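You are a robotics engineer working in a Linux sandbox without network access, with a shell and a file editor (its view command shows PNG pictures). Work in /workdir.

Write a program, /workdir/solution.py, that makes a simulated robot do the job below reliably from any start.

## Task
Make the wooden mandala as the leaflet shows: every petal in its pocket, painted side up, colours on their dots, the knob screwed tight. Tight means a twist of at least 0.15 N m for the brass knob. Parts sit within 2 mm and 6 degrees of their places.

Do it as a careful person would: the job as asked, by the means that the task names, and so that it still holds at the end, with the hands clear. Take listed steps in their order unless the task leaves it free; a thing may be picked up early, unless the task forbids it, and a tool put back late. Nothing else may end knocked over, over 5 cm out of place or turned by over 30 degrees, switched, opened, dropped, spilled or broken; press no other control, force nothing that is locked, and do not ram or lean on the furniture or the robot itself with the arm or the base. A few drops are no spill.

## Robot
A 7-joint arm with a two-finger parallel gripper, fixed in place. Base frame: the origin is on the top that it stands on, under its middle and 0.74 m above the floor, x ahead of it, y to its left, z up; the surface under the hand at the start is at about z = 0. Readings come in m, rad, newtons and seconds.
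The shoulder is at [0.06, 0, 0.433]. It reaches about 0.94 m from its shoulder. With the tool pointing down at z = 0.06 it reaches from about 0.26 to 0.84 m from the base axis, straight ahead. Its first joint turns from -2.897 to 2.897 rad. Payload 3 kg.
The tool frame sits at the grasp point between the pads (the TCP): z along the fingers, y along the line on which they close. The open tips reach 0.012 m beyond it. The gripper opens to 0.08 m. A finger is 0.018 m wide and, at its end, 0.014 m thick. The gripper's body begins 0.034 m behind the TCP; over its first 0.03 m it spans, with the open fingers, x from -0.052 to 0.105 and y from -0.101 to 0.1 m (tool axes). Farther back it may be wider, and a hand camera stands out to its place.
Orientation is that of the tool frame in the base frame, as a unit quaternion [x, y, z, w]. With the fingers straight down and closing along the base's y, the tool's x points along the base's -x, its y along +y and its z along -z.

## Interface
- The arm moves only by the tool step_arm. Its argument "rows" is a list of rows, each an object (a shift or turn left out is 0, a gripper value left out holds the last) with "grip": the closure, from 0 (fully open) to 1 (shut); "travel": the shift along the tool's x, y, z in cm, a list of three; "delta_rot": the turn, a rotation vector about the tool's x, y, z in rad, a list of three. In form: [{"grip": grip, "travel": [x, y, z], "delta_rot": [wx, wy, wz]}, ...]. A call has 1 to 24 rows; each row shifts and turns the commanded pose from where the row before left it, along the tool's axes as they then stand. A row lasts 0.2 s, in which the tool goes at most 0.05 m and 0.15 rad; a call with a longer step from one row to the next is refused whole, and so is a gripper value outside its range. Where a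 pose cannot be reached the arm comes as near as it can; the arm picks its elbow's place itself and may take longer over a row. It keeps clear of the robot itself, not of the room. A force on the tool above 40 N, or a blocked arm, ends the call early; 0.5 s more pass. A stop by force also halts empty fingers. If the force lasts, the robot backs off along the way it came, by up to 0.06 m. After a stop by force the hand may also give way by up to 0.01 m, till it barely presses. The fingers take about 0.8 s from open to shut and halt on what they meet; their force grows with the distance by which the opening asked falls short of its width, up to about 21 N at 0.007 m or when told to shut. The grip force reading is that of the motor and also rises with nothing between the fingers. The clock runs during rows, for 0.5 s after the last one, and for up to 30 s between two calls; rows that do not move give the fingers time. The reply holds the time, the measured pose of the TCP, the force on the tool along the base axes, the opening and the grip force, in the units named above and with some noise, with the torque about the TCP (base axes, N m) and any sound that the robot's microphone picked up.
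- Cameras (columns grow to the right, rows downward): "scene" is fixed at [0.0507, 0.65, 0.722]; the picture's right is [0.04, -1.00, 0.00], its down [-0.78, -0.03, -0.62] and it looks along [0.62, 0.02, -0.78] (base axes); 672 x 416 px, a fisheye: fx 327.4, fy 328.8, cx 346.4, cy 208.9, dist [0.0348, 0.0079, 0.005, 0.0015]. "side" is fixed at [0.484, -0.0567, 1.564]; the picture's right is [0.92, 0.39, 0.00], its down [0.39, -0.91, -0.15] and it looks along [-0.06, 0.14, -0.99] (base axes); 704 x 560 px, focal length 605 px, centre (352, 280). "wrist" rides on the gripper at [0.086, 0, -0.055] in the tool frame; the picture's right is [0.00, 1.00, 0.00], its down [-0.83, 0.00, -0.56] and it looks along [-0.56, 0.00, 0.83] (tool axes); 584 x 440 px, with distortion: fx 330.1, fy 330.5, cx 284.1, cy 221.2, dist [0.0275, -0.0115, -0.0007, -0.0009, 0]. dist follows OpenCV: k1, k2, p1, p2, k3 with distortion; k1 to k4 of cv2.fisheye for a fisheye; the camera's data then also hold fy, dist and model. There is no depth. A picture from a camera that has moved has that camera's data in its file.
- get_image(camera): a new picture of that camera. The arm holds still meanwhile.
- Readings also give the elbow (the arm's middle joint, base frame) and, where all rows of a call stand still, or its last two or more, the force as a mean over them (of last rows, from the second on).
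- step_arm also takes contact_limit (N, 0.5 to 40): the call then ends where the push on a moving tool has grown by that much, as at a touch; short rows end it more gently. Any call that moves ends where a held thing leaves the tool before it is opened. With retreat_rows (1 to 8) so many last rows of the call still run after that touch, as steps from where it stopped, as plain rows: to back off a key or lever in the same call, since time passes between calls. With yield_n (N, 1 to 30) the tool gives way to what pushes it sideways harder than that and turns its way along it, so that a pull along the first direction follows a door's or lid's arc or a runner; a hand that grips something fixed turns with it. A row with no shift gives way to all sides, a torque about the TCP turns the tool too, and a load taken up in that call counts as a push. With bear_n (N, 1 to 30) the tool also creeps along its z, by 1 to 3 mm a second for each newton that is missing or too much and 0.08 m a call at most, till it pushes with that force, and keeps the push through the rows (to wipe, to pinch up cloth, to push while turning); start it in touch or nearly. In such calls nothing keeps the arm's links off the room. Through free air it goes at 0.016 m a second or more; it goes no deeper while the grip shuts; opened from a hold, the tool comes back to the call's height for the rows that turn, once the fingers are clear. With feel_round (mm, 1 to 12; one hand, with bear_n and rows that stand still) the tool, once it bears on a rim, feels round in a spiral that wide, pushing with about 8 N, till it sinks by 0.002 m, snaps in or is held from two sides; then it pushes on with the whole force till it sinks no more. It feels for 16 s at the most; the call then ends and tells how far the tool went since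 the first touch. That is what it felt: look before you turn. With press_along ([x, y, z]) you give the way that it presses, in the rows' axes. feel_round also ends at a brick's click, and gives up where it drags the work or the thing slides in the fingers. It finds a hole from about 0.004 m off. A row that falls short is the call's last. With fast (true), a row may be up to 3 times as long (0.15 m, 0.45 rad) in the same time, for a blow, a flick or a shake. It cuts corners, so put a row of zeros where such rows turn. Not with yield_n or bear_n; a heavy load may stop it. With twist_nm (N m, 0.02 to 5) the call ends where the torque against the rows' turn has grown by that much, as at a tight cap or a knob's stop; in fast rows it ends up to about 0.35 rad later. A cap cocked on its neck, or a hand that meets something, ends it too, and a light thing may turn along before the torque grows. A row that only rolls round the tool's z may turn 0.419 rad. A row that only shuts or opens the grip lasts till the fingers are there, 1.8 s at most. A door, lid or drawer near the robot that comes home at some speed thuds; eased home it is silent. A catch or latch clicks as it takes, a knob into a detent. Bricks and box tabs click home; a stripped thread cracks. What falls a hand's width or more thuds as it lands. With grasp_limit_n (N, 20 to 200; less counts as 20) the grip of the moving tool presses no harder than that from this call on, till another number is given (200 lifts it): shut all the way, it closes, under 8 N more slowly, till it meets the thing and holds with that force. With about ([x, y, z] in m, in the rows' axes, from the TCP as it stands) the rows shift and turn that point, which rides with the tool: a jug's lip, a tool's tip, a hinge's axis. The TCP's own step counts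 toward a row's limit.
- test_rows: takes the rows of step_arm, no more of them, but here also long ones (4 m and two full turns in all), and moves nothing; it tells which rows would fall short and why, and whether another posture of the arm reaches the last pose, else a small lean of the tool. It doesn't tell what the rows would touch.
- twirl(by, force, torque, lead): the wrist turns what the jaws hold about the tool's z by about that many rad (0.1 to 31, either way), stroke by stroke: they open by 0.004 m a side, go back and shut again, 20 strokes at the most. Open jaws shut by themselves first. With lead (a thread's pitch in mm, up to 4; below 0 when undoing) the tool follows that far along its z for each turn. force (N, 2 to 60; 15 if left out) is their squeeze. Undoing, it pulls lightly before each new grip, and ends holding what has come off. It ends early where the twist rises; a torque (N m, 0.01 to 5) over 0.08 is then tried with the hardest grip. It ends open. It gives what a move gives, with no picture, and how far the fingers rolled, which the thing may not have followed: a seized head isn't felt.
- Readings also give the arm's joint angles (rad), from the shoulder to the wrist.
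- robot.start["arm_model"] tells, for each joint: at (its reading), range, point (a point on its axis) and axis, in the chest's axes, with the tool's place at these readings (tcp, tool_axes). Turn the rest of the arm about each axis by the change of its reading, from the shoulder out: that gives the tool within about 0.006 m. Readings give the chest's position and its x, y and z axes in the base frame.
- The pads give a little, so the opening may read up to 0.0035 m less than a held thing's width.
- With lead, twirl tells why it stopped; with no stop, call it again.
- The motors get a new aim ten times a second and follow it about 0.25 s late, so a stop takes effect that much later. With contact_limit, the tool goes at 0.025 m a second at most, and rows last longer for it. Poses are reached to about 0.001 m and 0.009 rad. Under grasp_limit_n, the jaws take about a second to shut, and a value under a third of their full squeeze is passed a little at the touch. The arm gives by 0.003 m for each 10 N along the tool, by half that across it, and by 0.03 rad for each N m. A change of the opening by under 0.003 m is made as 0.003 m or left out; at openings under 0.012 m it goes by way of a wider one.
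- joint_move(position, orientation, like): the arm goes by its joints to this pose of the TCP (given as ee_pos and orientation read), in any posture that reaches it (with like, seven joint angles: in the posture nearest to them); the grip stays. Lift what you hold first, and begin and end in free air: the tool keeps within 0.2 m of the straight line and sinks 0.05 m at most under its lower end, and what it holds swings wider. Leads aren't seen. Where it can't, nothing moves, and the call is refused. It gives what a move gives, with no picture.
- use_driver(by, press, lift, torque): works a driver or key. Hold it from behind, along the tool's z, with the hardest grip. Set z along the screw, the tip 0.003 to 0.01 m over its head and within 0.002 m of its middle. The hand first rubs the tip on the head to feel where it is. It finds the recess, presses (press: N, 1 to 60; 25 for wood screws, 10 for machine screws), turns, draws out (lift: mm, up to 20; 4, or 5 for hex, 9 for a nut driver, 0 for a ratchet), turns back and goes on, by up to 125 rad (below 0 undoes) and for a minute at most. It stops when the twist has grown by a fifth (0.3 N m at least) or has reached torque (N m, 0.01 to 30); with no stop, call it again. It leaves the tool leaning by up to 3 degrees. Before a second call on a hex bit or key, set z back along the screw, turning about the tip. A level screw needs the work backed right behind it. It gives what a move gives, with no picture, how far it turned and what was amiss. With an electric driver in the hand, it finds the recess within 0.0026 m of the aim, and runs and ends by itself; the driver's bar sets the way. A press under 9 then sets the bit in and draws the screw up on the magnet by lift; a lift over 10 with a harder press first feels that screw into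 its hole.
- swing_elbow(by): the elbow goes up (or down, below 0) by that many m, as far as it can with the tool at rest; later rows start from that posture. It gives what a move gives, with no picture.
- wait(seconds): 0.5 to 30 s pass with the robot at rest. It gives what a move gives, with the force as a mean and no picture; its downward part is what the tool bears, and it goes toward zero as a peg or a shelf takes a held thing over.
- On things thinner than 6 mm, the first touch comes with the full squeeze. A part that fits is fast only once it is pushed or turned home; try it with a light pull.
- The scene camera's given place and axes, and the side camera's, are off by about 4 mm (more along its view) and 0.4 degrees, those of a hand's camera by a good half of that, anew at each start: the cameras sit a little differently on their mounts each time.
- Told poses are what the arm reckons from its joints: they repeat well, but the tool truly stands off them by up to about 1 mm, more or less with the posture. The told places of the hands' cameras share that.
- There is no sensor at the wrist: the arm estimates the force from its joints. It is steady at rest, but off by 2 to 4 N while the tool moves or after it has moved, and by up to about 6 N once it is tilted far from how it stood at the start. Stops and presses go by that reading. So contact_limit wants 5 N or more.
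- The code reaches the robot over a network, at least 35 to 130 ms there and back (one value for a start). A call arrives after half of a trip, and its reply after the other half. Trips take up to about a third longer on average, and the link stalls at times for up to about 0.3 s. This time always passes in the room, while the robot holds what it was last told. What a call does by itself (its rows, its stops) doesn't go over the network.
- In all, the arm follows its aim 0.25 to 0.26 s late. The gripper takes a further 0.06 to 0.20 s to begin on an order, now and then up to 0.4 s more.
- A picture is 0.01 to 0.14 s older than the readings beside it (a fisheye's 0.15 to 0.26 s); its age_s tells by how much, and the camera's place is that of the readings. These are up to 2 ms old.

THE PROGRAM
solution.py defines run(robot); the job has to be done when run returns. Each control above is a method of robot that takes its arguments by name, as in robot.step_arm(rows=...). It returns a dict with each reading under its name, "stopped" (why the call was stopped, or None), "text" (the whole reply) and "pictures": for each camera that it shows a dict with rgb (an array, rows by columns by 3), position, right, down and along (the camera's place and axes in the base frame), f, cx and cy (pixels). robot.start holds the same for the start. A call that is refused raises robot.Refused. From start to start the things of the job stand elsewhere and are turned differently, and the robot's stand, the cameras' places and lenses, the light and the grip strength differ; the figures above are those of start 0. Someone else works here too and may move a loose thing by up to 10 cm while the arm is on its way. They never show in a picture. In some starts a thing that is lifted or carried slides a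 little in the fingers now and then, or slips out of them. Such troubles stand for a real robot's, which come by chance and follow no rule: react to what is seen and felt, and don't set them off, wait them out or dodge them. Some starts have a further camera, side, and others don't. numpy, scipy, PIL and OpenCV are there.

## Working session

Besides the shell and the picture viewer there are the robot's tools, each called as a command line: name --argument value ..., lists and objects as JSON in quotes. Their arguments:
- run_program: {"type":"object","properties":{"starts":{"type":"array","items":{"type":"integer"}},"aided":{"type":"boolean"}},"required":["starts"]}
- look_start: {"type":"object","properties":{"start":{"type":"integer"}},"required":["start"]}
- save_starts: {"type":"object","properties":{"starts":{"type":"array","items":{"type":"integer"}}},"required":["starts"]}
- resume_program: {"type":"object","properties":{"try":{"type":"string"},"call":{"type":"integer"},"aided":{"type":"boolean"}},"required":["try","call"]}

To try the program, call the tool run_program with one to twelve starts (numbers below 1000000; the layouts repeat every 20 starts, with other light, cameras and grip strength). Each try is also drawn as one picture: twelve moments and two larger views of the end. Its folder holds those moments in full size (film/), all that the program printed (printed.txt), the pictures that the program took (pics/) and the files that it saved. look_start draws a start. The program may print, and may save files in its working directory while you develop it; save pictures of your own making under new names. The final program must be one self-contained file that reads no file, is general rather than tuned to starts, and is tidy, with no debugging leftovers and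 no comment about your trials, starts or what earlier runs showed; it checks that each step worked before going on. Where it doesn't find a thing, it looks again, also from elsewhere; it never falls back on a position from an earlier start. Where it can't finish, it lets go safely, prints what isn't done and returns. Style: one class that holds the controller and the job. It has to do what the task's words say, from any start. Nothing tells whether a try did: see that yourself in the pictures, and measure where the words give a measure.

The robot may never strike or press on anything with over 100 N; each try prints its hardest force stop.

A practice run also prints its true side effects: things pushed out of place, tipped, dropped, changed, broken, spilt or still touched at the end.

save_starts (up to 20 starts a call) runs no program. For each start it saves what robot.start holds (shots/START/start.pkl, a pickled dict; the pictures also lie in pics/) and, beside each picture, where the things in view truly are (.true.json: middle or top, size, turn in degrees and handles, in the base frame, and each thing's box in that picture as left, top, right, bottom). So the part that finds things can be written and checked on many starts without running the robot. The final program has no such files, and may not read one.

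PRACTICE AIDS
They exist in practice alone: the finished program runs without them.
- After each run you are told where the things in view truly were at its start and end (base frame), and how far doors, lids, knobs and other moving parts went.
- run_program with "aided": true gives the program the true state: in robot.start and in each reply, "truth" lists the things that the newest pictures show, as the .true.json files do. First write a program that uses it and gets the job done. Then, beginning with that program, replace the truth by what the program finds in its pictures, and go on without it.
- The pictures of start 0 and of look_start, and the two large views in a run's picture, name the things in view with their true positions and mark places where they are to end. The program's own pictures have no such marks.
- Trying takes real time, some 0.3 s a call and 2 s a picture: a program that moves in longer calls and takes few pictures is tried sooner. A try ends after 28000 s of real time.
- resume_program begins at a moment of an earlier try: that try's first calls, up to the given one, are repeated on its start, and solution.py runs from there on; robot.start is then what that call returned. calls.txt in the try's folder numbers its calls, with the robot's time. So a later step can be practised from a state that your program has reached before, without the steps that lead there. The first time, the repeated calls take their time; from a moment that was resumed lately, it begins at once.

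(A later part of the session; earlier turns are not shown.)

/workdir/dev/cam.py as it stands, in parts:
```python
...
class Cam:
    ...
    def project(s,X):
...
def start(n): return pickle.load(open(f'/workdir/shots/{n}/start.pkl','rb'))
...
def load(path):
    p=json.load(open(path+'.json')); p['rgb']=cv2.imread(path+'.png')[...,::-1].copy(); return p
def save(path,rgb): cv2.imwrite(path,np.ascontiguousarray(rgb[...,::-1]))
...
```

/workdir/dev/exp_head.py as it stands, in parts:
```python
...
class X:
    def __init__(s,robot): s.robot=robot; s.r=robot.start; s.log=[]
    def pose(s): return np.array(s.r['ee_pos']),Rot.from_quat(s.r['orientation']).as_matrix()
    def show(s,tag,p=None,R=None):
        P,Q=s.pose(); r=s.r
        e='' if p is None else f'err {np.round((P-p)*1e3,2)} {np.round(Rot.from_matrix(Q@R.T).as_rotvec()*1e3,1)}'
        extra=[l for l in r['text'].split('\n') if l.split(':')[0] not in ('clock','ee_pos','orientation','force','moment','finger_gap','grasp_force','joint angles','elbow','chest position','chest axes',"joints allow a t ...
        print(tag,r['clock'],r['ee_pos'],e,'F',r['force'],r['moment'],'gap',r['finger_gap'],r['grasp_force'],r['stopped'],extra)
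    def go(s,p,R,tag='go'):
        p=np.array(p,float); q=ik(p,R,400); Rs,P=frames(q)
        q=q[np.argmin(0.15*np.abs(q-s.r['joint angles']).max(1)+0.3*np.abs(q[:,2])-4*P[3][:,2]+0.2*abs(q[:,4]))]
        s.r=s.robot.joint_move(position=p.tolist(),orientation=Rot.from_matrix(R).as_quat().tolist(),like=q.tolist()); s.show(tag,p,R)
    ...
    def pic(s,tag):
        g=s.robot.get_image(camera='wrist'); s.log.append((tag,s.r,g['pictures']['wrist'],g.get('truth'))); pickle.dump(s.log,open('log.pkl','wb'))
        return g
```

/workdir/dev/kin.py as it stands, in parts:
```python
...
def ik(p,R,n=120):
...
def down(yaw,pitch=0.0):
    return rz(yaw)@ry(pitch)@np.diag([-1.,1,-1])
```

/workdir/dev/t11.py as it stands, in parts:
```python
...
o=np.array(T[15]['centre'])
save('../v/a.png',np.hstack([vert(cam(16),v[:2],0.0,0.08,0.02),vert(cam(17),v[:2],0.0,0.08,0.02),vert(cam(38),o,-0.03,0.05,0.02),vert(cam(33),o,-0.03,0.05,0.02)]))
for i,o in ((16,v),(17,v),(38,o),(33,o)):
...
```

```bash
cd /workdir/dev; cut -c1-215 ../runs/005_start18/printed.txt | sed 's/stopped in row/\nSTOP/' | head -92; cat > sheet.py <<'EOF'
import sys
from cam import *
log=pickle.load(open(f'../runs/{sys.argv[1]}/log.pkl','rb')); idx=[int(a) for a in sys.argv[2].split(',')]; f=float(sys.argv[3]); n=int(sys.argv[4])
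ims=[]
for i in idx:
    l=log[i]; im=cv2.resize(l[2]['rgb'],None,fx=f,fy=f,interpolation=cv2.INTER_AREA); cv2.putText(im,f'{i} {l[0]}',(3,18),0,0.6,(255,255,0),2); ims.append(im)
while len(ims)%n: ims.append(ims[0]*0)
save('../v/a.png',np.vstack([np.hstack(ims[k:k+n]) for k in range(0,len(ims),n)]))
EOF
python3 sheet.py 005_start18 0,2,4,6,7,10,11,13,14,17,18,20,21,24,25,31 0.75 4
```

```text
go 1.7 [0.4502, 0.1494, 0.12] err [ 0.2 -0.6  0. ] [ 2.9 -5.6 -2.9] F [0.3, 2.1, 0.1] [-0.13, -0.1, -0.03] gap 0.0799 0.1 None []
fix 2.5 [0.4497, 0.1505, 0.1201] err [-0.3  0.5  0.1] [-4.3  1.4  3.3] F [0.3, 1.3, -0.5] [-0.02, -0.21, -0.07] gap 0.0799 0.0 None []
fix 3.4 [0.4502, 0.1497, 0.1201] err [ 0.2 -0.3  0.1] [-4.3  1.4  3.3] F [0.1, 1.9, -0.8] [-0.19, -0.19, 0.01] gap 0.0799 0.0 None []
fix 4.2 [0.4498, 0.1496, 0.1199] err [-0.2 -0.4 -0.1] [ 7.9  1.2 -2.9] F [-0.4, 1.1, -0.6] [-0.04, -0.12, 0.02] gap 0.0799 0.0 None []
wait 6.8 [0.4501, 0.1497, 0.12] err [ 0.1 -0.3  0. ] [ 5.9  0.9 -0.9] F [-0.7, 1.0, -0.4] [-0.03, -0.14, 0.05] gap 0.0799 0.0 None ['mean force: [-0.45, 1.17, -0.63]']
[0.0003, 0, 0] 7.7 [0.4504, 0.1498, 0.12] err [ 0.1 -0.2  0. ] [-0.9  5.9 -0.9] F [-0.3, 0.7, -1.6] [-0.03, -0.13, 0.03] gap 0.0799 0.0 None []
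   fix 8.9 [0.4504, 0.1507, 0.1198] err [ 0.1  0.7 -0.2] [-1.1 -6.2 -0.9] F [-0.7, 0.3, -1.1] [0.03, -0.21, 0.03] gap 0.0799 0.0 None ['mean force: [-0.73, 0.47, -1.04]']
[0, 0.0003, 0] 9.7 [0.4495, 0.1501, 0.1197] err [-0.8 -0.2 -0.3] [ 1.4  4.3 -0.9] F [0.2, 0.8, -0.7] [0.05, 0.02, 0.06] gap 0.0799 0.0 None []
   fix 11.0 [0.451, 0.1508, 0.12] err [0.7 0.5 0. ] [-0.3  2.  -0.9] F [0.3, 0.3, -0.4] [0.0, 0.06, 0.0] gap 0.0799 0.0 None ['mean force: [0.26, 0.38, -0.35]']
[0.001, 0, 0] 11.8 [0.4516, 0.1498, 0.12] err [ 0.3 -0.5  0. ] [ 1.7  2.3 -0.9] F [0.3, 0.8, -0.9] [-0.16, 0.08, 0.09] gap 0.0799 0.1 None []
   fix 13.0 [0.4508, 0.1509, 0.1197] err [-0.5  0.6 -0.3] [ -0.5 -10.2  -0.9] F [0.5, 0.3, -1.3] [-0.02, -0.05, 0.03] gap 0.0799 0.0 None ['mean force: [0.35, 0.35, -1.25]']
[0, 0, -0.01] 13.8 [0.4512, 0.1495, 0.1106] err [-0.1 -0.8  0.6] [ 1.7  2.3 -0.9] F [0.9, 1.4, -0.8] [-0.07, 0.18, 0.22] gap 0.0799 0.2 None []
   fix 15.1 [0.4514, 0.151, 0.1099] err [ 0.1  0.7 -0.1] [ 1.7  2.3 -0.9] F [0.4, 0.2, -0.8] [-0.05, -0.03, 0.09] gap 0.0799 0.2 None ['mean force: [0.37, 0.29, -0.73]']
[0, 0, -0.01] 15.9 [0.4516, 0.1498, 0.1005] err [ 0.3 -0.5  0.5] [-6.2  1.1  5.3] F [1.2, 0.9, -1.5] [-0.08, 0.22, 0.02] gap 0.0799 0.0 None []
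   fix 17.2 [0.4506, 0.1505, 0.0995] err [-0.7  0.2 -0.5] [ 0.9 -5.9 -4.9] F [0.6, 1.5, 0.2] [-0.08, 0.16, 0.19] gap 0.0799 0.0 None ['mean force: [0.64, 1.61, 0.04]']
[0, 0, 0.01] 18.0 [0.4519, 0.15, 0.1099] err [ 0.6 -0.3 -0.1] [0.8 8.2 5.3] F [0.3, 0.2, -1.2] [0.11, 0.01, 0.06] gap 0.0799 0.1 None []
   fix 19.2 [0.4513, 0.1509, 0.1097] err [-0.   0.6 -0.3] [-1.1 -6.2 -4.9] F [-0.4, 0.1, -0.3] [0.14, -0.26, 0.2] gap 0.0799 0.1 None ['mean force: [-0.28, 0.17, -0.46]']
[0, 0.005, 0] 20.1 [0.4508, 0.1546, 0.111] err [-0.5 -0.7  1. ] [7.9 1.2 5.3] F [0.4, 0.0, -0.2] [-0.05, -0.05, 0.0] gap 0.0799 0.2 None []
   fix 21.3 [0.4514, 0.1551, 0.1097] err [ 0.1 -0.2 -0.3] [-6.2  1.1 -4.9] F [0.3, 0.0, -0.4] [-0.07, 0.0, 0.13] gap 0.0799 0.1 None ['mean force: [0.36, -0.03, -0.3]']
go 24.3 [0.4987, 0.2416, 0.0796] err [-0.14 -0.06  0.1 ] [-4.9  3.5 -0.4] F [0.0, 0.9, -1.2] [-0.18, -0.2, 0.1] gap 0.0799 0.0 None []
lin 26.5 [0.4992, 0.242, 0.0197] err [0.36 0.34 0.2 ] [ 0.9 -5.6  2.4] F [0.1, 0.9, 0.7] [-0.03, -0.04, 0.24] gap 0.0799 0.0 None []
lin 27.3 [0.4984, 0.2415, 0.0194] err [-0.44 -0.16 -0.1 ] [8.4 1.3 1.3] F [0.8, 0.0, -0.1] [0.1, 0.03, 0.08] gap 0.0799 0.1 None []
grip 1 29.2 [0.4986, 0.2413, 0.0195]  F [1.3, -0.3, 0.1] [0.11, 0.08, 0.07] gap 0.0407 38.6 None ['mean force: [1.05, -0.28, 0.09]']
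lin 30.8 [0.499, 0.2417, 0.0891] err [ 0.16  0.04 -0.4 ] [-1.2 -1.6  2.4] F [-0.5, 0.4, -1.5] [-0.01, -0.1, -0.06] gap 0.0407 38.5 None []
go 33.1 [0.4707, -0.0168, 0.0863] err [-0.32  0.09 -0.2 ] [ 0.   0.  -6.7] F [0.6, 1.2, -0.8] [-0.06, -0.1, 0.07] gap 0.0407 38.7 None []
lin 34.2 [0.4713, -0.017, 0.0623] err [ 0.28 -0.11 -0.2 ] [ 1.8 -0.8  2.3] F [0.6, 0.4, 0.1] [-0.05, 0.02, 0.08] gap 0.0407 38.4 None []
lin 35.0 [0.471, -0.0171, 0.0627] err [-0.02 -0.21  0.2 ] [0.  0.  2.3] F [-0.1, 0.1, -1.5] [0.02, -0.04, -0.1] gap 0.0407 39.0 None []
lin 36.0 [0.471, -0.0162, 0.0488] err [-0.02  0.69  0.3 ] [ 1.8 -0.8  2.3] F [-0.5, 0.7, 0.0] [-0.1, 0.04, 0.24] gap 0.0407 38.8 None []
insert 39.7 [0.4711, -0.0171, 0.0367] err [ 0.08 -0.21  3.2 ] [ 1.8 -0.8  2.3] F [-0.6, 0.0, 0.8] [0.04, 0.18, 0.14] gap 0.0407 39.0 
STOP 16: the force on the tool changed by as much as was asked; the comm
grip 0.35 40.9 [0.4712, -0.0169, 0.0367]  F [-0.1, 0.0, 0.6] [0.04, 0.19, 0.12] gap 0.0517 0.1 None ['mean force: [-0.29, -0.03, 0.7]']
lin 42.2 [0.4705, -0.0167, 0.0864] err [-0.52  0.19 -0.1 ] [0.  0.  2.3] F [-0.4, 0.7, -0.5] [-0.13, -0.02, 0.06] gap 0.0517 0.0 None []
{'name': 'red petal', 'centre': [0.475, -0.022, 0.025], 'size': [0.061, 0.042, 0.016], 'yaw': -45.0, 'tilt': 0, 'foot_top_z': [0.017, 0.033]}
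grip 0.5 43.4 [0.4706, -0.0166, 0.0861]  F [-0.7, 0.4, -0.3] [-0.11, -0.17, 0.04] gap 0.0398 0.0 None ['mean force: [-0.55, 0.54, -0.33]']
go 45.6 [0.3628, 0.2978, 0.0795] err [-0.2 -0.2  0. ] [-2.4 -3.9  0.9] F [0.3, -0.3, 0.5] [-0.16, 0.22, 0.06] gap 0.0398 0.0 None []
lin 47.8 [0.3629, 0.2979, 0.0188] err [-0.1 -0.1 -0.7] [ 3.2  4.  -3.2] F [-0.5, 0.9, 1.1] [0.1, -0.02, 0.22] gap 0.0398 0.1 None []
lin 48.6 [0.3635, 0.2986, 0.0199] err [0.5 0.6 0.4] [-1.  -1.7  6.3] F [-0.9, -0.1, 1.4] [0.22, -0.17, 0.02] gap 0.0398 0.1 None []
grip 1 50.0 [0.3635, 0.2986, 0.0199]  F [-0.6, 0.0, 1.5] [0.23, -0.12, 0.0] gap 0.0224 39.0 None ['mean force: [-0.74, -0.07, 1.57]']
lin 51.6 [0.3622, 0.2976, 0.0894] err [-0.8 -0.4 -0.1] [ 0.4 -2.  -5.1] F [-0.4, 0.5, -0.1] [0.09, -0.05, 0.04] gap 0.0224 39.1 None []
go 54.0 [0.4452, 0.0757, 0.0867] err [-1.01  0.7   0.2 ] [-0.2 -1.3  2.9] F [-1.5, 0.3, -0.7] [0.1, -0.06, 0.06] gap 0.0224 39.5 None []
lin 55.8 [0.4481, 0.0744, 0.0627] err [ 1.89 -0.6   0.2 ] [ 0.1  0.6 -5.6] F [-0.5, 1.0, -0.4] [-0.17, -0.06, 0.01] gap 0.0224 39.2 None []
lin 56.7 [0.4453, 0.0744, 0.062] err [-0.91 -0.6  -0.5 ] [-0.9  0.9  3.4] F [0.1, -0.7, -0.2] [-0.07, 0.01, -0.05] gap 0.0224 39.4 None []
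lin 57.6 [0.4463, 0.0755, 0.0491] err [0.09 0.5  0.6 ] [-0.9  0.9  3.4] F [0.2, 0.7, 1.5] [0.0, -0.14, 0.03] gap 0.0224 39.5 None []
insert 60.4 [0.4466, 0.0755, 0.0416] err [0.39 0.5  8.1 ] [-0.9  0.9  3.4] F [-1.7, 0.9, 0.7] [-0.15, -0.11, 0.05] gap 0.0224 39.0 
STOP 11: the force on the tool changed by as much as was asked; the comman
grip 0.65 61.6 [0.4466, 0.0756, 0.0415]  F [-1.6, 0.1, 0.6] [-0.01, -0.18, 0.06] gap 0.0284 0.1 None ['mean force: [-1.69, 0.27, 0.57]']
lin 62.8 [0.4464, 0.0747, 0.0867] err [ 0.19 -0.3   0.2 ] [ 1.1 -0.9 -1.2] F [-0.2, 0.9, -0.5] [-0.04, 0.06, 0.0] gap 0.0284 0.0 None []
{'name': 'dotted petal', 'centre': [0.446, 0.074, 0.027], 'size': [0.054, 0.024, 0.019], 'yaw': 32.0, 'tilt': 0, 'foot_top_z': [0.017, 0.036]}
grip 0 64.4 [0.4465, 0.075, 0.0866]  F [-0.1, 1.1, -0.6] [-0.05, 0.08, 0.03] gap 0.0797 0.0 None ['mean force: [-0.24, 0.94, -0.64]']
go 67.7 [0.2158, -0.4186, 0.0743] err [-0.2  0.4 -0.2] [ 1.7 -1.  -1.8] F [1.3, 0.1, 0.3] [0.14, -0.03, 0.01] gap 0.0797 0.0 None []
lin 69.7 [0.2165, -0.4193, 0.0149] err [ 0.5 -0.3  0.4] [ 4.5 -0.3 -0. ] F [-0.2, 0.2, 0.2] [0.07, 0.03, 0.26] gap 0.0797 0.0 None []
lin 70.7 [0.2164, -0.4193, 0.0148] err [ 0.4 -0.3  0.3] [-9.9 -1.2 -1.8] F [-0.3, 0.4, -0.7] [0.15, -0.06, 0.25] gap 0.0797 0.1 None []
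grip 1 72.6 [0.2165, -0.4191, 0.0147]  F [-0.6, 0.4, -0.7] [0.15, -0.05, 0.24] gap 0.0557 39.2 None ['mean force: [-0.47, 0.45, -0.63]']
lin 74.2 [0.2159, -0.4187, 0.0839] err [-0.1  0.3 -0.6] [ 7.5  4.9 -0. ] F [0.1, 0.7, 0.6] [-0.06, 0.07, -0.01] gap 0.0557 39.1 None []
go 77.3 [0.405, 0.049, 0.1003] err [ 0.07  0.03 -0.2 ] [2.4 1.4 2.8] F [-0.9, 0.5, 0.2] [-0.1, -0.21, 0.11] gap 0.0557 39.1 None []
lin 78.4 [0.4053, 0.0486, 0.0768] err [ 0.37 -0.37  0.3 ] [-4.9 -2.9 -5.5] F [0.2, 0.1, -0.2] [-0.01, 0.13, 0.16] gap 0.0557 38.6 None []
lin 79.2 [0.4048, 0.0489, 0.0767] err [-0.13 -0.07  0.2 ] [2.9 3.4 2.8] F [-0.2, 0.0, -0.7] [-0.01, 0.08, 0.03] gap 0.0557 38.8 None []
lin 80.2 [0.404, 0.0492, 0.0622] err [-0.93  0.23 -0.3 ] [ 0.5 -6.3  2.8] F [-0.8, 0.8, 0.3] [0.03, -0.13, 0.01] gap 0.0557 38.9 None []
insert 83.5 [0.4056, 0.0487, 0.0509] err [ 0.67 -0.27  3.4 ] [-5.8  1.5 -7.4] F [-0.7, 1.2, 0.5] [-0.09, 0.01, 0.07] gap 0.0556 38.4 
STOP 13: the force on the tool changed by as much as was asked; the comm
grip 0.1 84.7 [0.4056, 0.0487, 0.0509]  F [-0.3, 1.0, 0.5] [-0.07, 0.01, 0.07] gap 0.0715 0.0 None ['mean force: [-0.36, 1.21, 0.52]']
lin 85.9 [0.4053, 0.0491, 0.1004] err [ 0.37  0.13 -0.1 ] [6.3 0.5 2.8] F [0.2, 0.4, 0.1] [-0.17, -0.1, -0.01] gap 0.0715 0.0 None []
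{'name': 'scalloped disc', 'centre': [0.405, 0.048, 0.042], 'size': [0.058, 0.058, 0.012], 'yaw': -106.0, 'tilt': 0, 'foot_top_z': [0.036, 0.048]}
grip 0.4 87.3 [0.4055, 0.0491, 0.1002]  F [0.2, 0.4, 0.3] [-0.16, -0.11, 0.01] gap 0.0476 0.1 None ['mean force: [0.27, 0.26, 0.32]']
go 89.5 [0.25, -0.1731, 0.0741] err [ 0.  -0.1  0.6] [-0.2 -2.8  0.4] F [0.4, 0.4, -0.4] [0.01, 0.13, 0.12] gap 0.0476 0.1 None []
lin 91.7 [0.2504, -0.1731, 0.0124] err [ 0.4 -0.1 -1.1] [-0.2 -2.8  0.4] F [-0.6, 0.0, 0.7] [0.03, -0.02, 0.28] gap 0.0476 0.1 None []
lin 92.6 [0.2505, -0.1729, 0.0137] err [0.5 0.1 0.2] [-0.2 -2.8  0.4] F [0.4, 0.1, -0.1] [-0.01, 0.07, 0.22] gap 0.0476 0.1 None []
grip 1 94.5 [0.2496, -0.1732, 0.0141]  F [-0.2, 0.3, -0.2] [0.04, -0.03, 0.28] gap 0.0265 38.6 None ['mean force: [0.02, -0.01, -0.19]']
lin 96.1 [0.2498, -0.1726, 0.0836] err [-0.2  0.4  0.1] [-1.5 -1.3 -4. ] F [-0.8, 0.5, -2.3] [0.06, -0.18, -0.01] gap 0.0265 38.6 None []
go 98.5 [0.4051, 0.0496, 0.1121] err [0.17 0.63 0.6 ] [ 1.4 -2.4 -3. ] F [0.2, 0.7, -1.4] [-0.24, 0.01, 0.09] gap 0.0265 39.4 None []
lin 99.5 [0.4041, 0.0482, 0.0872] err [-0.83 -0.77 -0.3 ] [2.9 3.4 5.2] F [-1.3, -0.2, -0.4] [0.03, -0.19, 0.15] gap 0.0265 39.3 None []
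lin 100.4 [0.4057, 0.0492, 0.087] err [ 0.77  0.23 -0.5 ] [-4.9 -2.9 -5.5] F [-1.7, 1.0, -1.8] [-0.16, -0.22, 0.07] gap 0.0265 39.0 None []
lin 101.4 [0.4051, 0.0488, 0.0736] err [ 0.17 -0.17  0.1 ] [2.4 1.4 7.1] F [-0.4, -0.1, -1.2] [0.05, -0.01, 0.26] gap 0.0265 39.5 None []
insert 103.2 [0.4044, 0.0487, 0.0696] err [-0.53 -0.27 11.1 ] [1.  3.9 7.1] F [-2.6, -0.1, -1.4] [0.02, -0.05, 0.19] gap 0.0265 38.9 
STOP 6: the force on the tool changed by as much as was asked; the comma
twirl 131.4 [0.4048, 0.0492, 0.0685]  F [-0.1, 1.1, -0.2] [-0.02, -0.06, 0.13] gap 0.0416 0.2 None ['mean force: [0.01, 1.17, -0.22]', 'fingers rolled: 6.283', 'strokes: 4']
{'name': 'brass knob', 'centre': [0.405, 0.048, 0.063], 'size': [0.028, 0.028, 0.017], 'yaw': -171.0, 'tilt': 0, 'foot_top_z': [0.055, 0.072]}
twirl 195.0 [0.4048, 0.0488, 0.0653]  F [0.7, 0.7, 0.6] [0.01, 0.07, 0.07] gap 0.0416 0.1 None ['mean force: [0.81, 0.46, 0.06]', 'fingers rolled: 17.802', 'strokes: 7']
{'name': 'brass knob', 'centre': [0.404, 0.048, 0.06], 'size': [0.028, 0.028, 0.017], 'yaw': -112.0, 'tilt': 0, 'foot_top_z': [0.051, 0.068]}
twirl 272.3 [0.4025, 0.0483, 0.0611]  F [-0.3, 0.4, -1.8] [-0.08, 0.16, 0.15] gap 0.0413 0.1 the twist at the wrist rose to the torque asked for ['mean force: [-0.19, 0.3, -1.73]', 'fingers rolled: 13.701', 'strokes
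{'name': 'brass knob', 'centre': [0.401, 0.047, 0.057], 'size': [0.028, 0.028, 0.017], 'yaw': 177.0, 'tilt': 0, 'foot_top_z': [0.048, 0.065]}
twirl 286.5 [0.4026, 0.0478, 0.0608]  F [-0.7, 1.2, -1.2] [0.08, -0.07, 0.03] gap 0.043 0.0 the twist at the wrist rose to the torque asked for ['mean force: [-0.59, 1.14, -1.16]', 'fingers rolled: 0.384', 'strokes:
{'name': 'brass knob', 'centre': [0.401, 0.047, 0.057], 'size': [0.028, 0.028, 0.017], 'yaw': 177.0, 'tilt': 0, 'foot_top_z': [0.048, 0.065]}
lin 288.1 [0.4039, 0.049, 0.1215] err [-1.03  0.03  0.  ] [0. 0. 0.] F [0.5, 1.4, -0.9] [-0.15, 0.08, 0.03] gap 0.043 0.1 None []
```

View /workdir/v/a.png

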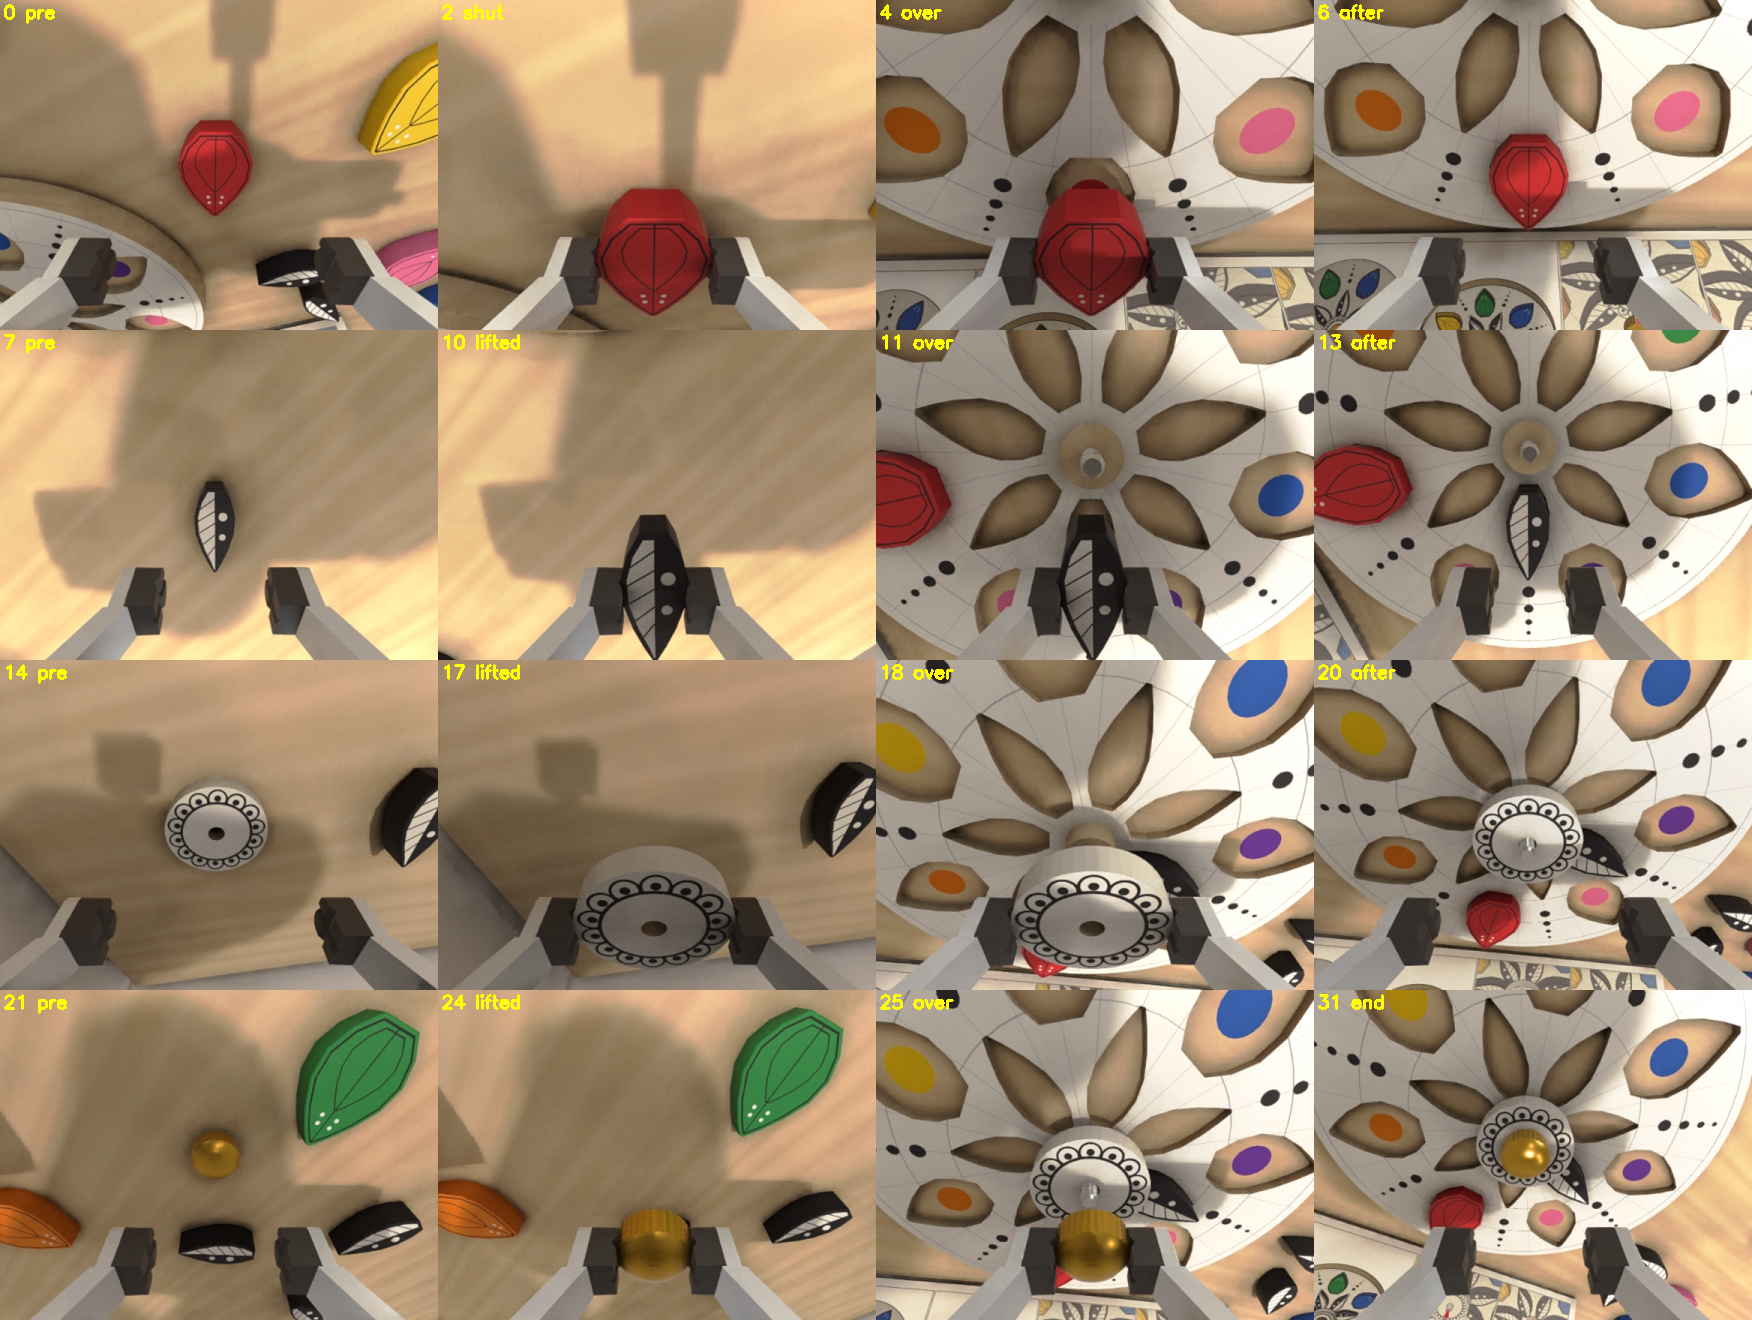

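```bash
cd /workdir/dev; cat > t12.py <<'EOF'
import re,numpy as np
L=open('../runs/005_start18/printed.txt').read().split('\n')
c=np.zeros(6); prev=np.zeros(6); out=[]
for l in L:
    m=re.search(r'err \[(.*?)\] \[(.*?)\]',l)
    if not m: continue
    e=np.array((m.group(1)+' '+m.group(2)).split(),float)
    if l.startswith('go'): c=np.zeros(6)
    elif l.startswith('wait'): continue
    elif l.startswith('insert'): c=None; continue
    elif c is None: continue
    else: c=c-prev
    prev=e; out.append((e,e-c))
    if len(out)<22: print(l[:14],np.round(e,1),np.round(e-c,1))
out=np.array(out); print(np.sqrt((out**2).mean(0)).round(2))
EOF
python3 t12.py; tail -12 ../runs/005_start18/calls.txt
cat kin.py exp_head.py > ../solution.py; cat >> ../solution.py <<'EOF'
def run(robot):
    x=X(robot); x.r=robot.wait(seconds=0.5)
    for tq in (0.2,0.25,0.3,0.4,0.5,0.7,1.0):
        x.r=robot.twirl(by=1.0,force=15,torque=tq,lead=1.25); x.show(f'twirl {tq}'); t=x.pic('tw')['truth']; print(t[15]['centre'],t[15]['yaw'],t[14]['yaw'],t[0]['centre'],t[0]['yaw'])
EOF
```

```text
go 1.7 [0.4502 [ 0.2 -0.6  0.   2.9 -5.6 -2.9] [ 0.2 -0.6  0.   2.9 -5.6 -2.9]
fix 2.5 [0.449 [-0.3  0.5  0.1 -4.3  1.4  3.3] [-0.1 -0.1  0.1 -1.4 -4.2  0.4]
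fix 3.4 [0.450 [ 0.2 -0.3  0.1 -4.3  1.4  3.3] [ 0.1 -0.4  0.2 -5.7 -2.8  3.7]
fix 4.2 [0.449 [-0.2 -0.4 -0.1  7.9  1.2 -2.9] [-0.1 -0.8  0.1  2.2 -1.6  0.8]
[0.0003, 0, 0] [ 0.1 -0.2  0.  -0.9  5.9 -0.9] [ 0.  -1.   0.1  1.3  4.3 -0.1]
   fix 8.9 [0. [ 0.1  0.7 -0.2 -1.1 -6.2 -0.9] [ 0.1 -0.3 -0.1  0.2 -1.9 -1. ]
[0, 0.0003, 0] [-0.8 -0.2 -0.3  1.4  4.3 -0.9] [-0.7 -0.5 -0.4  1.6  2.4 -1.9]
   fix 11.0 [0 [ 0.7  0.5  0.  -0.3  2.  -0.9] [ 0.   0.  -0.4  1.3  4.4 -2.8]
[0.001, 0, 0]  [ 0.3 -0.5  0.   1.7  2.3 -0.9] [ 0.3 -0.5 -0.4  3.   6.7 -3.7]
   fix 13.0 [0 [ -0.5   0.6  -0.3  -0.5 -10.2  -0.9] [-0.2  0.1 -0.7  2.5 -3.5 -4.6]
[0, 0, -0.01]  [-0.1 -0.8  0.6  1.7  2.3 -0.9] [-0.3 -0.7 -0.1  4.2 -1.2 -5.5]
   fix 15.1 [0 [ 0.1  0.7 -0.1  1.7  2.3 -0.9] [-0.2 -0.  -0.2  5.9  1.1 -6.4]
[0, 0, -0.01]  [ 0.3 -0.5  0.5 -6.2  1.1  5.3] [ 0.1 -0.5  0.3 -0.3  2.2 -1.1]
   fix 17.2 [0 [-0.7  0.2 -0.5  0.9 -5.9 -4.9] [-0.6 -0.3 -0.2  0.6 -3.7 -6. ]
[0, 0, 0.01] 1 [ 0.6 -0.3 -0.1  0.8  8.2  5.3] [ 0.  -0.6 -0.3  1.4  4.5 -0.7]
   fix 19.2 [0 [-0.   0.6 -0.3 -1.1 -6.2 -4.9] [-0.  -0.  -0.6  0.3 -1.7 -5.6]
[0, 0.005, 0]  [-0.5 -0.7  1.   7.9  1.2  5.3] [-0.5 -0.7  0.4  8.2 -0.5 -0.3]
   fix 21.3 [0 [ 0.1 -0.2 -0.3 -6.2  1.1 -4.9] [-0.4 -0.9  0.1  2.   0.6 -5.2]
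go 24.3 [0.498 [-0.1 -0.1  0.1 -4.9  3.5 -0.4] [-0.1 -0.1  0.1 -4.9  3.5 -0.4]
lin 26.5 [0.49 [ 0.4  0.3  0.2  0.9 -5.6  2.4] [ 0.2  0.3  0.3 -4.  -2.1  2. ]
lin 27.3 [0.49 [-0.4 -0.2 -0.1  8.4  1.3  1.3] [-0.2  0.1  0.2  4.4 -0.8  3.3]
[[0.51 0.43 0.38 3.59 3.55 3.49]
 [0.4  0.39 0.32 2.85 3.24 3.21]]
94 103.2 s step_arm
95 103.3 s get_image
96 131.4 s twirl
97 131.5 s get_image
98 195.0 s twirl
99 195.1 s get_image
100 272.3 s twirl
101 272.4 s get_image
102 286.5 s twirl
103 286.7 s get_image
104 288.1 s step_arm
105 288.3 s get_image
```

resume_program --try "005_start18" --call 103 --aided true

```text
start 18: the program ran to its end; ended at 385 s after 15 calls; force stops 0; side effects: none; picture: runs/006_start18/film.png
truly, at the start (base frame, m): red petal middle [0.501, 0.235, 0.008], turned -72.0 degrees; orange petal middle [0.117, -0.204, 0.008], turned -42.0 degrees; yellow petal middle [0.586, 0.306, 0.008], turned -109.0 degrees; green petal middle [0.317, -0.143, 0.008], turned -124.0 degrees; blue petal middle [0.757, 0.164, 0.008], turned 60.0 degrees; purple petal middle [0.186, -0.015, 0.008], turned -56.0 degrees; pink petal middle [0.677, 0.203, 0.008], turned 79.0 degrees; dotted petal middle [0.363, 0.298, 0.01], turned 89.0 degrees; dotted petal middle [0.347, -0.252, 0.01], turned -155.0 degrees; dotted petal middle [0.59, 0.161, 0.01], turned -146.0 degrees; dotted petal middle [0.238, -0.248, 0.01], turned 167.0 degrees; dotted petal middle [0.641, 0.125, 0.01], turned -29.0 degrees; dotted petal middle [0.307, -0.358, 0.01], turned -60.0 degrees; dotted petal middle [0.55, 0.422, 0.01], turned -33.0 degrees; scalloped disc middle [0.216, -0.419, 0.006], turned -138.0 degrees; brass knob middle [0.25, -0.173, 0.009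], turned 117.0 degrees
truly, at the end (base frame, m): red petal middle [0.472, -0.023, 0.025], turned -44.0 degrees; orange petal middle [0.117, -0.204, 0.008], turned -42.0 degrees; yellow petal middle [0.586, 0.306, 0.008], turned -109.0 degrees; green petal middle [0.317, -0.143, 0.008], turned -124.0 degrees; blue petal middle [0.757, 0.164, 0.008], turned 60.0 degrees; purple petal middle [0.186, -0.015, 0.008], turned -56.0 degrees; pink petal middle [0.677, 0.203, 0.008], turned 79.0 degrees; dotted petal middle [0.442, 0.073, 0.027], turned 33.0 degrees; dotted petal middle [0.347, -0.252, 0.01], turned -155.0 degrees; dotted petal middle [0.59, 0.161, 0.01], turned -146.0 degrees; dotted petal middle [0.238, -0.248, 0.01], turned 167.0 degrees; dotted petal middle [0.641, 0.125, 0.01], turned -29.0 degrees; dotted petal middle [0.307, -0.358, 0.01], turned -60.0 degrees; dotted petal middle [0.55, 0.422, 0.01], turned -33.0 degrees; scalloped disc middle [0.401, 0.047, 0.042], turned -106.0 degrees; brass knob middle [0.4, 0.047, 0.057], turned 176.0 degrees
twirl 0.2 302.0 [0.4013, 0.0475, 0.0605]  F [-0.1, 0.5, -0.7] [0.04, -0.06, 0.0] gap 0.0419 0.0 the twist at the wrist rose to the torque asked for ['mean force: [0.04, 0.5, -0.8]', 'fingers rolled: 0.524', 'strokes: 2', 'stopped: the twist at the wrist rose to the torque asked for']
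[0.401, 0.047, 0.057] 177.0 -106.0 [0.473, -0.023, 0.025] -44.0
twirl 0.25 310.4 [0.4005, 0.0478, 0.0613]  F [0.2, 0.5, -0.8] [-0.04, 0.08, 0.0] gap 0.0423 0.0 None ['mean force: [0.72, 0.47, -0.85]', 'fingers rolled: 0.995', 'strokes: 1']
[0.401, 0.047, 0.057] 177.0 -106.0 [0.473, -0.023, 0.025] -44.0
twirl 0.3 326.3 [0.401, 0.0479, 0.0612]  F [-0.3, 1.3, -0.6] [-0.13, -0.03, 0.31] gap 0.0426 0.1 None ['mean force: [-0.26, 1.42, -0.8]', 'fingers rolled: 0.995', 'strokes: 2']
[0.401, 0.047, 0.057] 176.0 -106.0 [0.473, -0.023, 0.025] -44.0
twirl 0.4 341.3 [0.4012, 0.0485, 0.0612]  F [-1.1, -0.2, -0.4] [0.09, 0.02, -0.15] gap 0.0434 0.1 None ['mean force: [-1.15, -0.16, -0.39]', 'fingers rolled: 0.995', 'strokes: 2']
[0.401, 0.047, 0.057] 176.0 -106.0 [0.472, -0.022, 0.025] -44.0
twirl 0.5 356.3 [0.401, 0.0483, 0.0613]  F [-0.6, 1.0, -1.4] [-0.13, -0.04, 0.05] gap 0.0433 0.1 None ['mean force: [-0.61, 1.25, -1.45]', 'fingers rolled: 0.995', 'strokes: 2']
[0.401, 0.047, 0.057] 176.0 -106.0 [0.472, -0.022, 0.025] -44.0
twirl 0.7 370.5 [0.4012, 0.0489, 0.0615]  F [-0.1, 1.1, 0.5] [-0.09, 0.04, 0.1] gap 0.0428 0.1 None ['mean force: [-0.1, 1.16, 0.3]', 'fingers rolled: 0.995', 'strokes: 2']
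[0.401, 0.047, 0.057] 176.0 -106.0 [0.472, -0.022, 0.025] -44.0
twirl 1.0 385.2 [0.4001, 0.0483, 0.0612]  F [-0.3, -0.3, -0.2] [-0.11, 0.08, 0.08] gap 0.0426 0.1 None ['mean force: [-0.2, -0.12, -0.04]', 'fingers rolled: 0.995', 'strokes: 2']
[0.4, 0.047, 0.057] 176.0 -106.0 [0.472, -0.023, 0.025] -44.0
```

```bash
cd /workdir/dev; python3 -c "
from cam import *
for s in range(20):
    d=start(s); c=d['pictures']['side']; w=d['pictures']['wrist']
    from scipy.spatial.transform import Rotation as Rot
    R=np.array(d['arm_model']['tool_axes']).T
    print(s,np.round(c['position'],2),c['f'],np.round((w['position']-d['ee_pos'])@R,4),np.round(w['along']@R,3),np.round(w['right']@R,3))
"
cat kin.py exp_head.py > ../solution.py; cat >> ../solution.py <<'EOF'
def run(robot):
    x=X(robot); c=robot.start['pictures']['side']; P=c['position']; log=[]
    p=np.array([0.36,-0.16,0.50])
    d=P-p; d/=np.linalg.norm(d)
    def shot(R,tag):
        q=ik(p,R,400)
        if not len(q): print('no ik',tag); return
        try: x.go(p,R,tag)
        except robot.Refused as e: print(e); return
        for cam in ('side','scene'):
            log.append((tag,x.r,robot.get_image(camera=cam)['pictures'][cam]))
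    for yaw,pitch in [(0,0),(-1.57,0),(0,-0.8),(1.57,0),(3.1,0),(1.57,1.2),(-1.57,-1.2),(0,-1.5)]:
        shot(down(yaw,pitch),f'{yaw} {pitch}')
    pickle.dump(log,open('log.pkl','wb'))
EOF
```

```text
0 [ 0.48 -0.06  1.56] 604.9 [ 0.0859  0.0001 -0.0545] [-0.563  0.001  0.826] [-0.     1.    -0.001]
1 [ 0.15 -0.43  1.08] 755.8 [ 0.0861 -0.0001 -0.0544] [-0.561 -0.     0.828] [-0.001  1.    -0.   ]
2 [ 0.5  -0.06  1.19] 475.8 [ 0.0853 -0.0001 -0.0544] [-0.562  0.001  0.827] [-0.     1.    -0.002]
3 [0.33 0.54 1.5 ] 661.2 [ 0.0852 -0.0002 -0.0544] [-0.562 -0.     0.828] [-0.  1.  0.]
4 [ 0.07 -0.44  1.14] 447.4 [ 0.0854 -0.0005 -0.0545] [-0.562 -0.001  0.827] [-0.     1.     0.001]
5 [0.49 0.28 1.12] 652.3 [ 0.0863  0.0002 -0.0546] [-0.563 -0.002  0.827] [-0.001  1.     0.002]
6 [ 0.43 -0.34  1.5 ] 730.1 [ 0.0859  0.0004 -0.0545] [-0.564 -0.     0.826] [-0.001  1.    -0.   ]
7 [0.36 0.4  1.19] 525.6 [ 0.0862  0.0001 -0.0546] [-0.561  0.001  0.828] [-0.     1.    -0.001]
8 [0.53 0.07 1.13] 686.2 [ 0.0862 -0.0001 -0.0543] [-0.562  0.001  0.827] [ 0.001  1.    -0.   ]
9 [0.51 0.2  1.49] 769.3 [ 0.0858  0.0002 -0.0541] [-0.562  0.     0.827] [-0.     1.    -0.001]
10 [ 0.36 -0.13  1.54] 769.3 [ 0.0854 -0.0004 -0.0541] [-0.562 -0.     0.827] [0.    1.    0.001]
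11 [ 0.24 -0.19  1.08] 654.0 [ 0.0857 -0.0005 -0.0544] [-0.561  0.002  0.828] [ 0.001  1.    -0.002]
12 [ 0.07 -0.37  1.13] 512.3 [ 0.0857  0.0007 -0.0543] [-0.562 -0.     0.827] [-0.  1. -0.]
13 [0.19 0.6  1.14] 575.6 [ 0.0852  0.0002 -0.0544] [-0.562  0.001  0.827] [ 0.     1.    -0.001]
14 [0.43 0.09 1.17] 594.4 [ 0.0854 -0.0002 -0.0543] [-0.563 -0.     0.826] [-0.  1.  0.]
15 [0.46 0.29 1.51] 725.4 [ 0.0859 -0.     -0.0546] [-0.561 -0.     0.828] [0. 1. 0.]
16 [ 0.34 -0.25  1.5 ] 672.6 [ 0.086  -0.0002 -0.0543] [-0.563 -0.     0.826] [0. 1. 0.]
17 [ 0.12 -0.34  1.51] 619.0 [ 0.0856 -0.0002 -0.0545] [-0.563 -0.001  0.827] [-0.001  1.    -0.   ]
18 [ 0.34 -0.14  1.16] 493.4 [ 0.0853  0.0006 -0.0544] [-0.562 -0.001  0.827] [-0.     1.     0.001]
19 [-0.05 -0.29  1.45] 752.7 [ 0.0853  0.0003 -0.0546] [-0.562 -0.001  0.827] [-0.001  1.     0.   ]
```

run_program --starts '[1]' --aided true

```text
start 1: the program ran to its end; ended at 31 s after 22 calls; force stops 0; side effects: none; picture: runs/007_start1/film.png
truly, at the start (base frame, m): red petal middle [0.356, 0.252, 0.008], turned -171.0 degrees; orange petal middle [0.271, -0.237, 0.008], turned -178.0 degrees; yellow petal middle [0.269, 0.303, 0.008], turned 108.0 degrees; green petal middle [0.371, -0.223, 0.008], turned 21.0 degrees; blue petal middle [0.472, 0.279, 0.008], turned -171.0 degrees; purple petal middle [0.276, -0.315, 0.008], turned -31.0 degrees; pink petal middle [0.382, 0.159, 0.008], turned -158.0 degrees; dotted petal middle [0.213, 0.194, 0.01], turned 80.0 degrees; dotted petal middle [0.408, -0.44, 0.01], turned 167.0 degrees; dotted petal middle [0.118, 0.34, 0.01], turned 128.0 degrees; dotted petal middle [0.126, -0.283, 0.01], turned -6.0 degrees; dotted petal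 middle [0.431, 0.352, 0.01], turned 141.0 degrees; dotted petal middle [0.44, -0.361, 0.01], turned -98.0 degrees; dotted petal middle [0.274, 0.196, 0.01], turned -169.0 degrees; scalloped disc middle [0.531, -0.364, 0.006], turned 60.0 degrees; brass knob middle [0.179, -0.226, 0.009], turned 123.0 degrees
truly, at the end (base frame, m): red petal middle [0.356, 0.252, 0.008], turned -171.0 degrees; orange petal middle [0.271, -0.237, 0.008], turned -178.0 degrees; yellow petal middle [0.269, 0.303, 0.008], turned 108.0 degrees; green petal middle [0.371, -0.223, 0.008], turned 21.0 degrees; blue petal middle [0.472, 0.279, 0.008], turned -171.0 degrees; purple petal middle [0.276, -0.315, 0.008], turned -31.0 degrees; pink petal middle [0.382, 0.159, 0.008], turned -158.0 degrees; dotted petal middle [0.213, 0.194, 0.01], turned 80.0 degrees; dotted petal middle [0.408, -0.44, 0.01], turned 167.0 degrees; dotted petal middle [0.126, -0.283, 0.01], turned -6.0 degrees; dotted petal middle [0.431, 0.352, 0.01], turned 141.0 degrees; dotted petal middle [0.44, -0.361, 0.01], turned -98.0 degrees; dotted petal middle [0.274, 0.196, 0.01], turned -169.0 degrees; scalloped disc middle [0.531, -0.364, 0.006], turned 60.0 degrees; brass knob middle [0.179, -0.226, 0.009], turned 123.0 degrees
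0 0 2.2 [0.36, -0.1603, 0.4995] err [ 0.  -0.3 -0.5] [0. 2. 0.] F [0.5, 1.1, -1.3] [-0.09, 0.06, -0.05] gap 0.08 0.1 None []
-1.57 0 5.3 [0.3595, -0.1601, 0.5004] err [-0.5 -0.1  0.4] [-1.4  1.4  2. ] F [0.8, 0.7, 0.1] [-0.23, 0.04, -0.07] gap 0.08 0.1 None []
it found no way there; nothing moved
1.57 0 10.6 [0.3597, -0.1599, 0.5002] err [-0.3  0.1  0.2] [ 0.   2.8 -4.9] F [0.6, 0.8, -0.2] [-0.26, -0.03, -0.04] gap 0.08 0.2 None []
3.1 0 13.7 [0.3597, -0.1601, 0.4996] err [-0.3 -0.1 -0.4] [-2.  -2.   3.6] F [0.0, 1.6, 0.2] [-0.21, -0.03, -0.02] gap 0.08 0.0 None []
1.57 1.2 18.1 [0.3598, -0.1601, 0.4997] err [-0.2 -0.1 -0.3] [ 2.4  1.2 -0. ] F [-0.1, 2.5, 0.6] [0.09, 0.0, -0.03] gap 0.08 0.0 None []
-1.57 -1.2 23.4 [0.3601, -0.1599, 0.4996] err [ 0.1  0.1 -0.4] [-0.7  2.  -0.4] F [0.8, 1.1, 0.4] [0.02, 0.03, -0.03] gap 0.08 0.1 None []
0 -1.5 30.6 [0.3601, -0.1598, 0.5] err [0.1 0.2 0. ] [-1.4  1.4  1.5] F [3.2, 1.8, -0.5] [0.05, -0.25, 0.02] gap 0.08 0.1 None []
```

```bash
cd /workdir/dev; cat > t13.py <<'EOF'
from cam import *
from kin import *
log=pickle.load(open('../runs/007_start1/log.pkl','rb'))
ims=[]
for tag,r,p in log[::2]:
    c=Cam(p); R=Rot.from_quat(r['orientation']).as_matrix(); P=np.array(r['ee_pos'])
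    d=(P+R@[0,0,-0.1]-c.p); d/=np.linalg.norm(d); dl=d@R; print(tag,np.round(dl,2))
    if abs(dl[0])>abs(dl[1]): a=np.array([0,1.,0]); b=np.array([0,0,1.]); nm='y'
    else: a=np.array([1.,0,0]); b=np.array([0,0,1.]); nm='x'
    res=6e-4; U,V=np.meshgrid(np.arange(-0.16,0.16,res),np.arange(-0.34,0.04,res))
    uv=c.project(P+(U[...,None]*a+V[...,None]*b)@R.T).astype(np.float32); im=cv2.remap(c.rgb,uv[...,0],uv[...,1],cv2.INTER_CUBIC)
    for k in range(-16,17,2):
        u=int((k*0.01+0.16)/res)
        if u<im.shape[1]: im[::5,u]=(0,255,255); cv2.putText(im,str(k),(u+1,12),0,0.35,(255,255,0),1)
    for k in range(-34,4,2):
        u=int((k*0.01+0.34)/res); im[u,::5]=(0,255,255); cv2.putText(im,str(k),(1,u-1),0,0.35,(255,255,0),1)
    cv2.putText(im,f'{nm} {np.round(dl,2)}',(30,30),0,0.5,(255,0,0),2); ims.append(im)
ims=ims[1:]
save('../v/a.png',np.vstack([np.hstack(ims[:3]),np.hstack(ims[3:6])]))
EOF
python3 t13.py
```

```text
0 0 [-0.35  0.46  0.82]
-1.57 0 [0.46 0.35 0.82]
1.57 0 [-0.46 -0.35  0.82]
3.1 0 [ 0.33 -0.47  0.82]
1.57 1.2 [-0.93 -0.3  -0.2 ]
-1.57 -1.2 [ 0.93  0.3  -0.2 ]
0 -1.5 [0.88 0.42 0.23]
```

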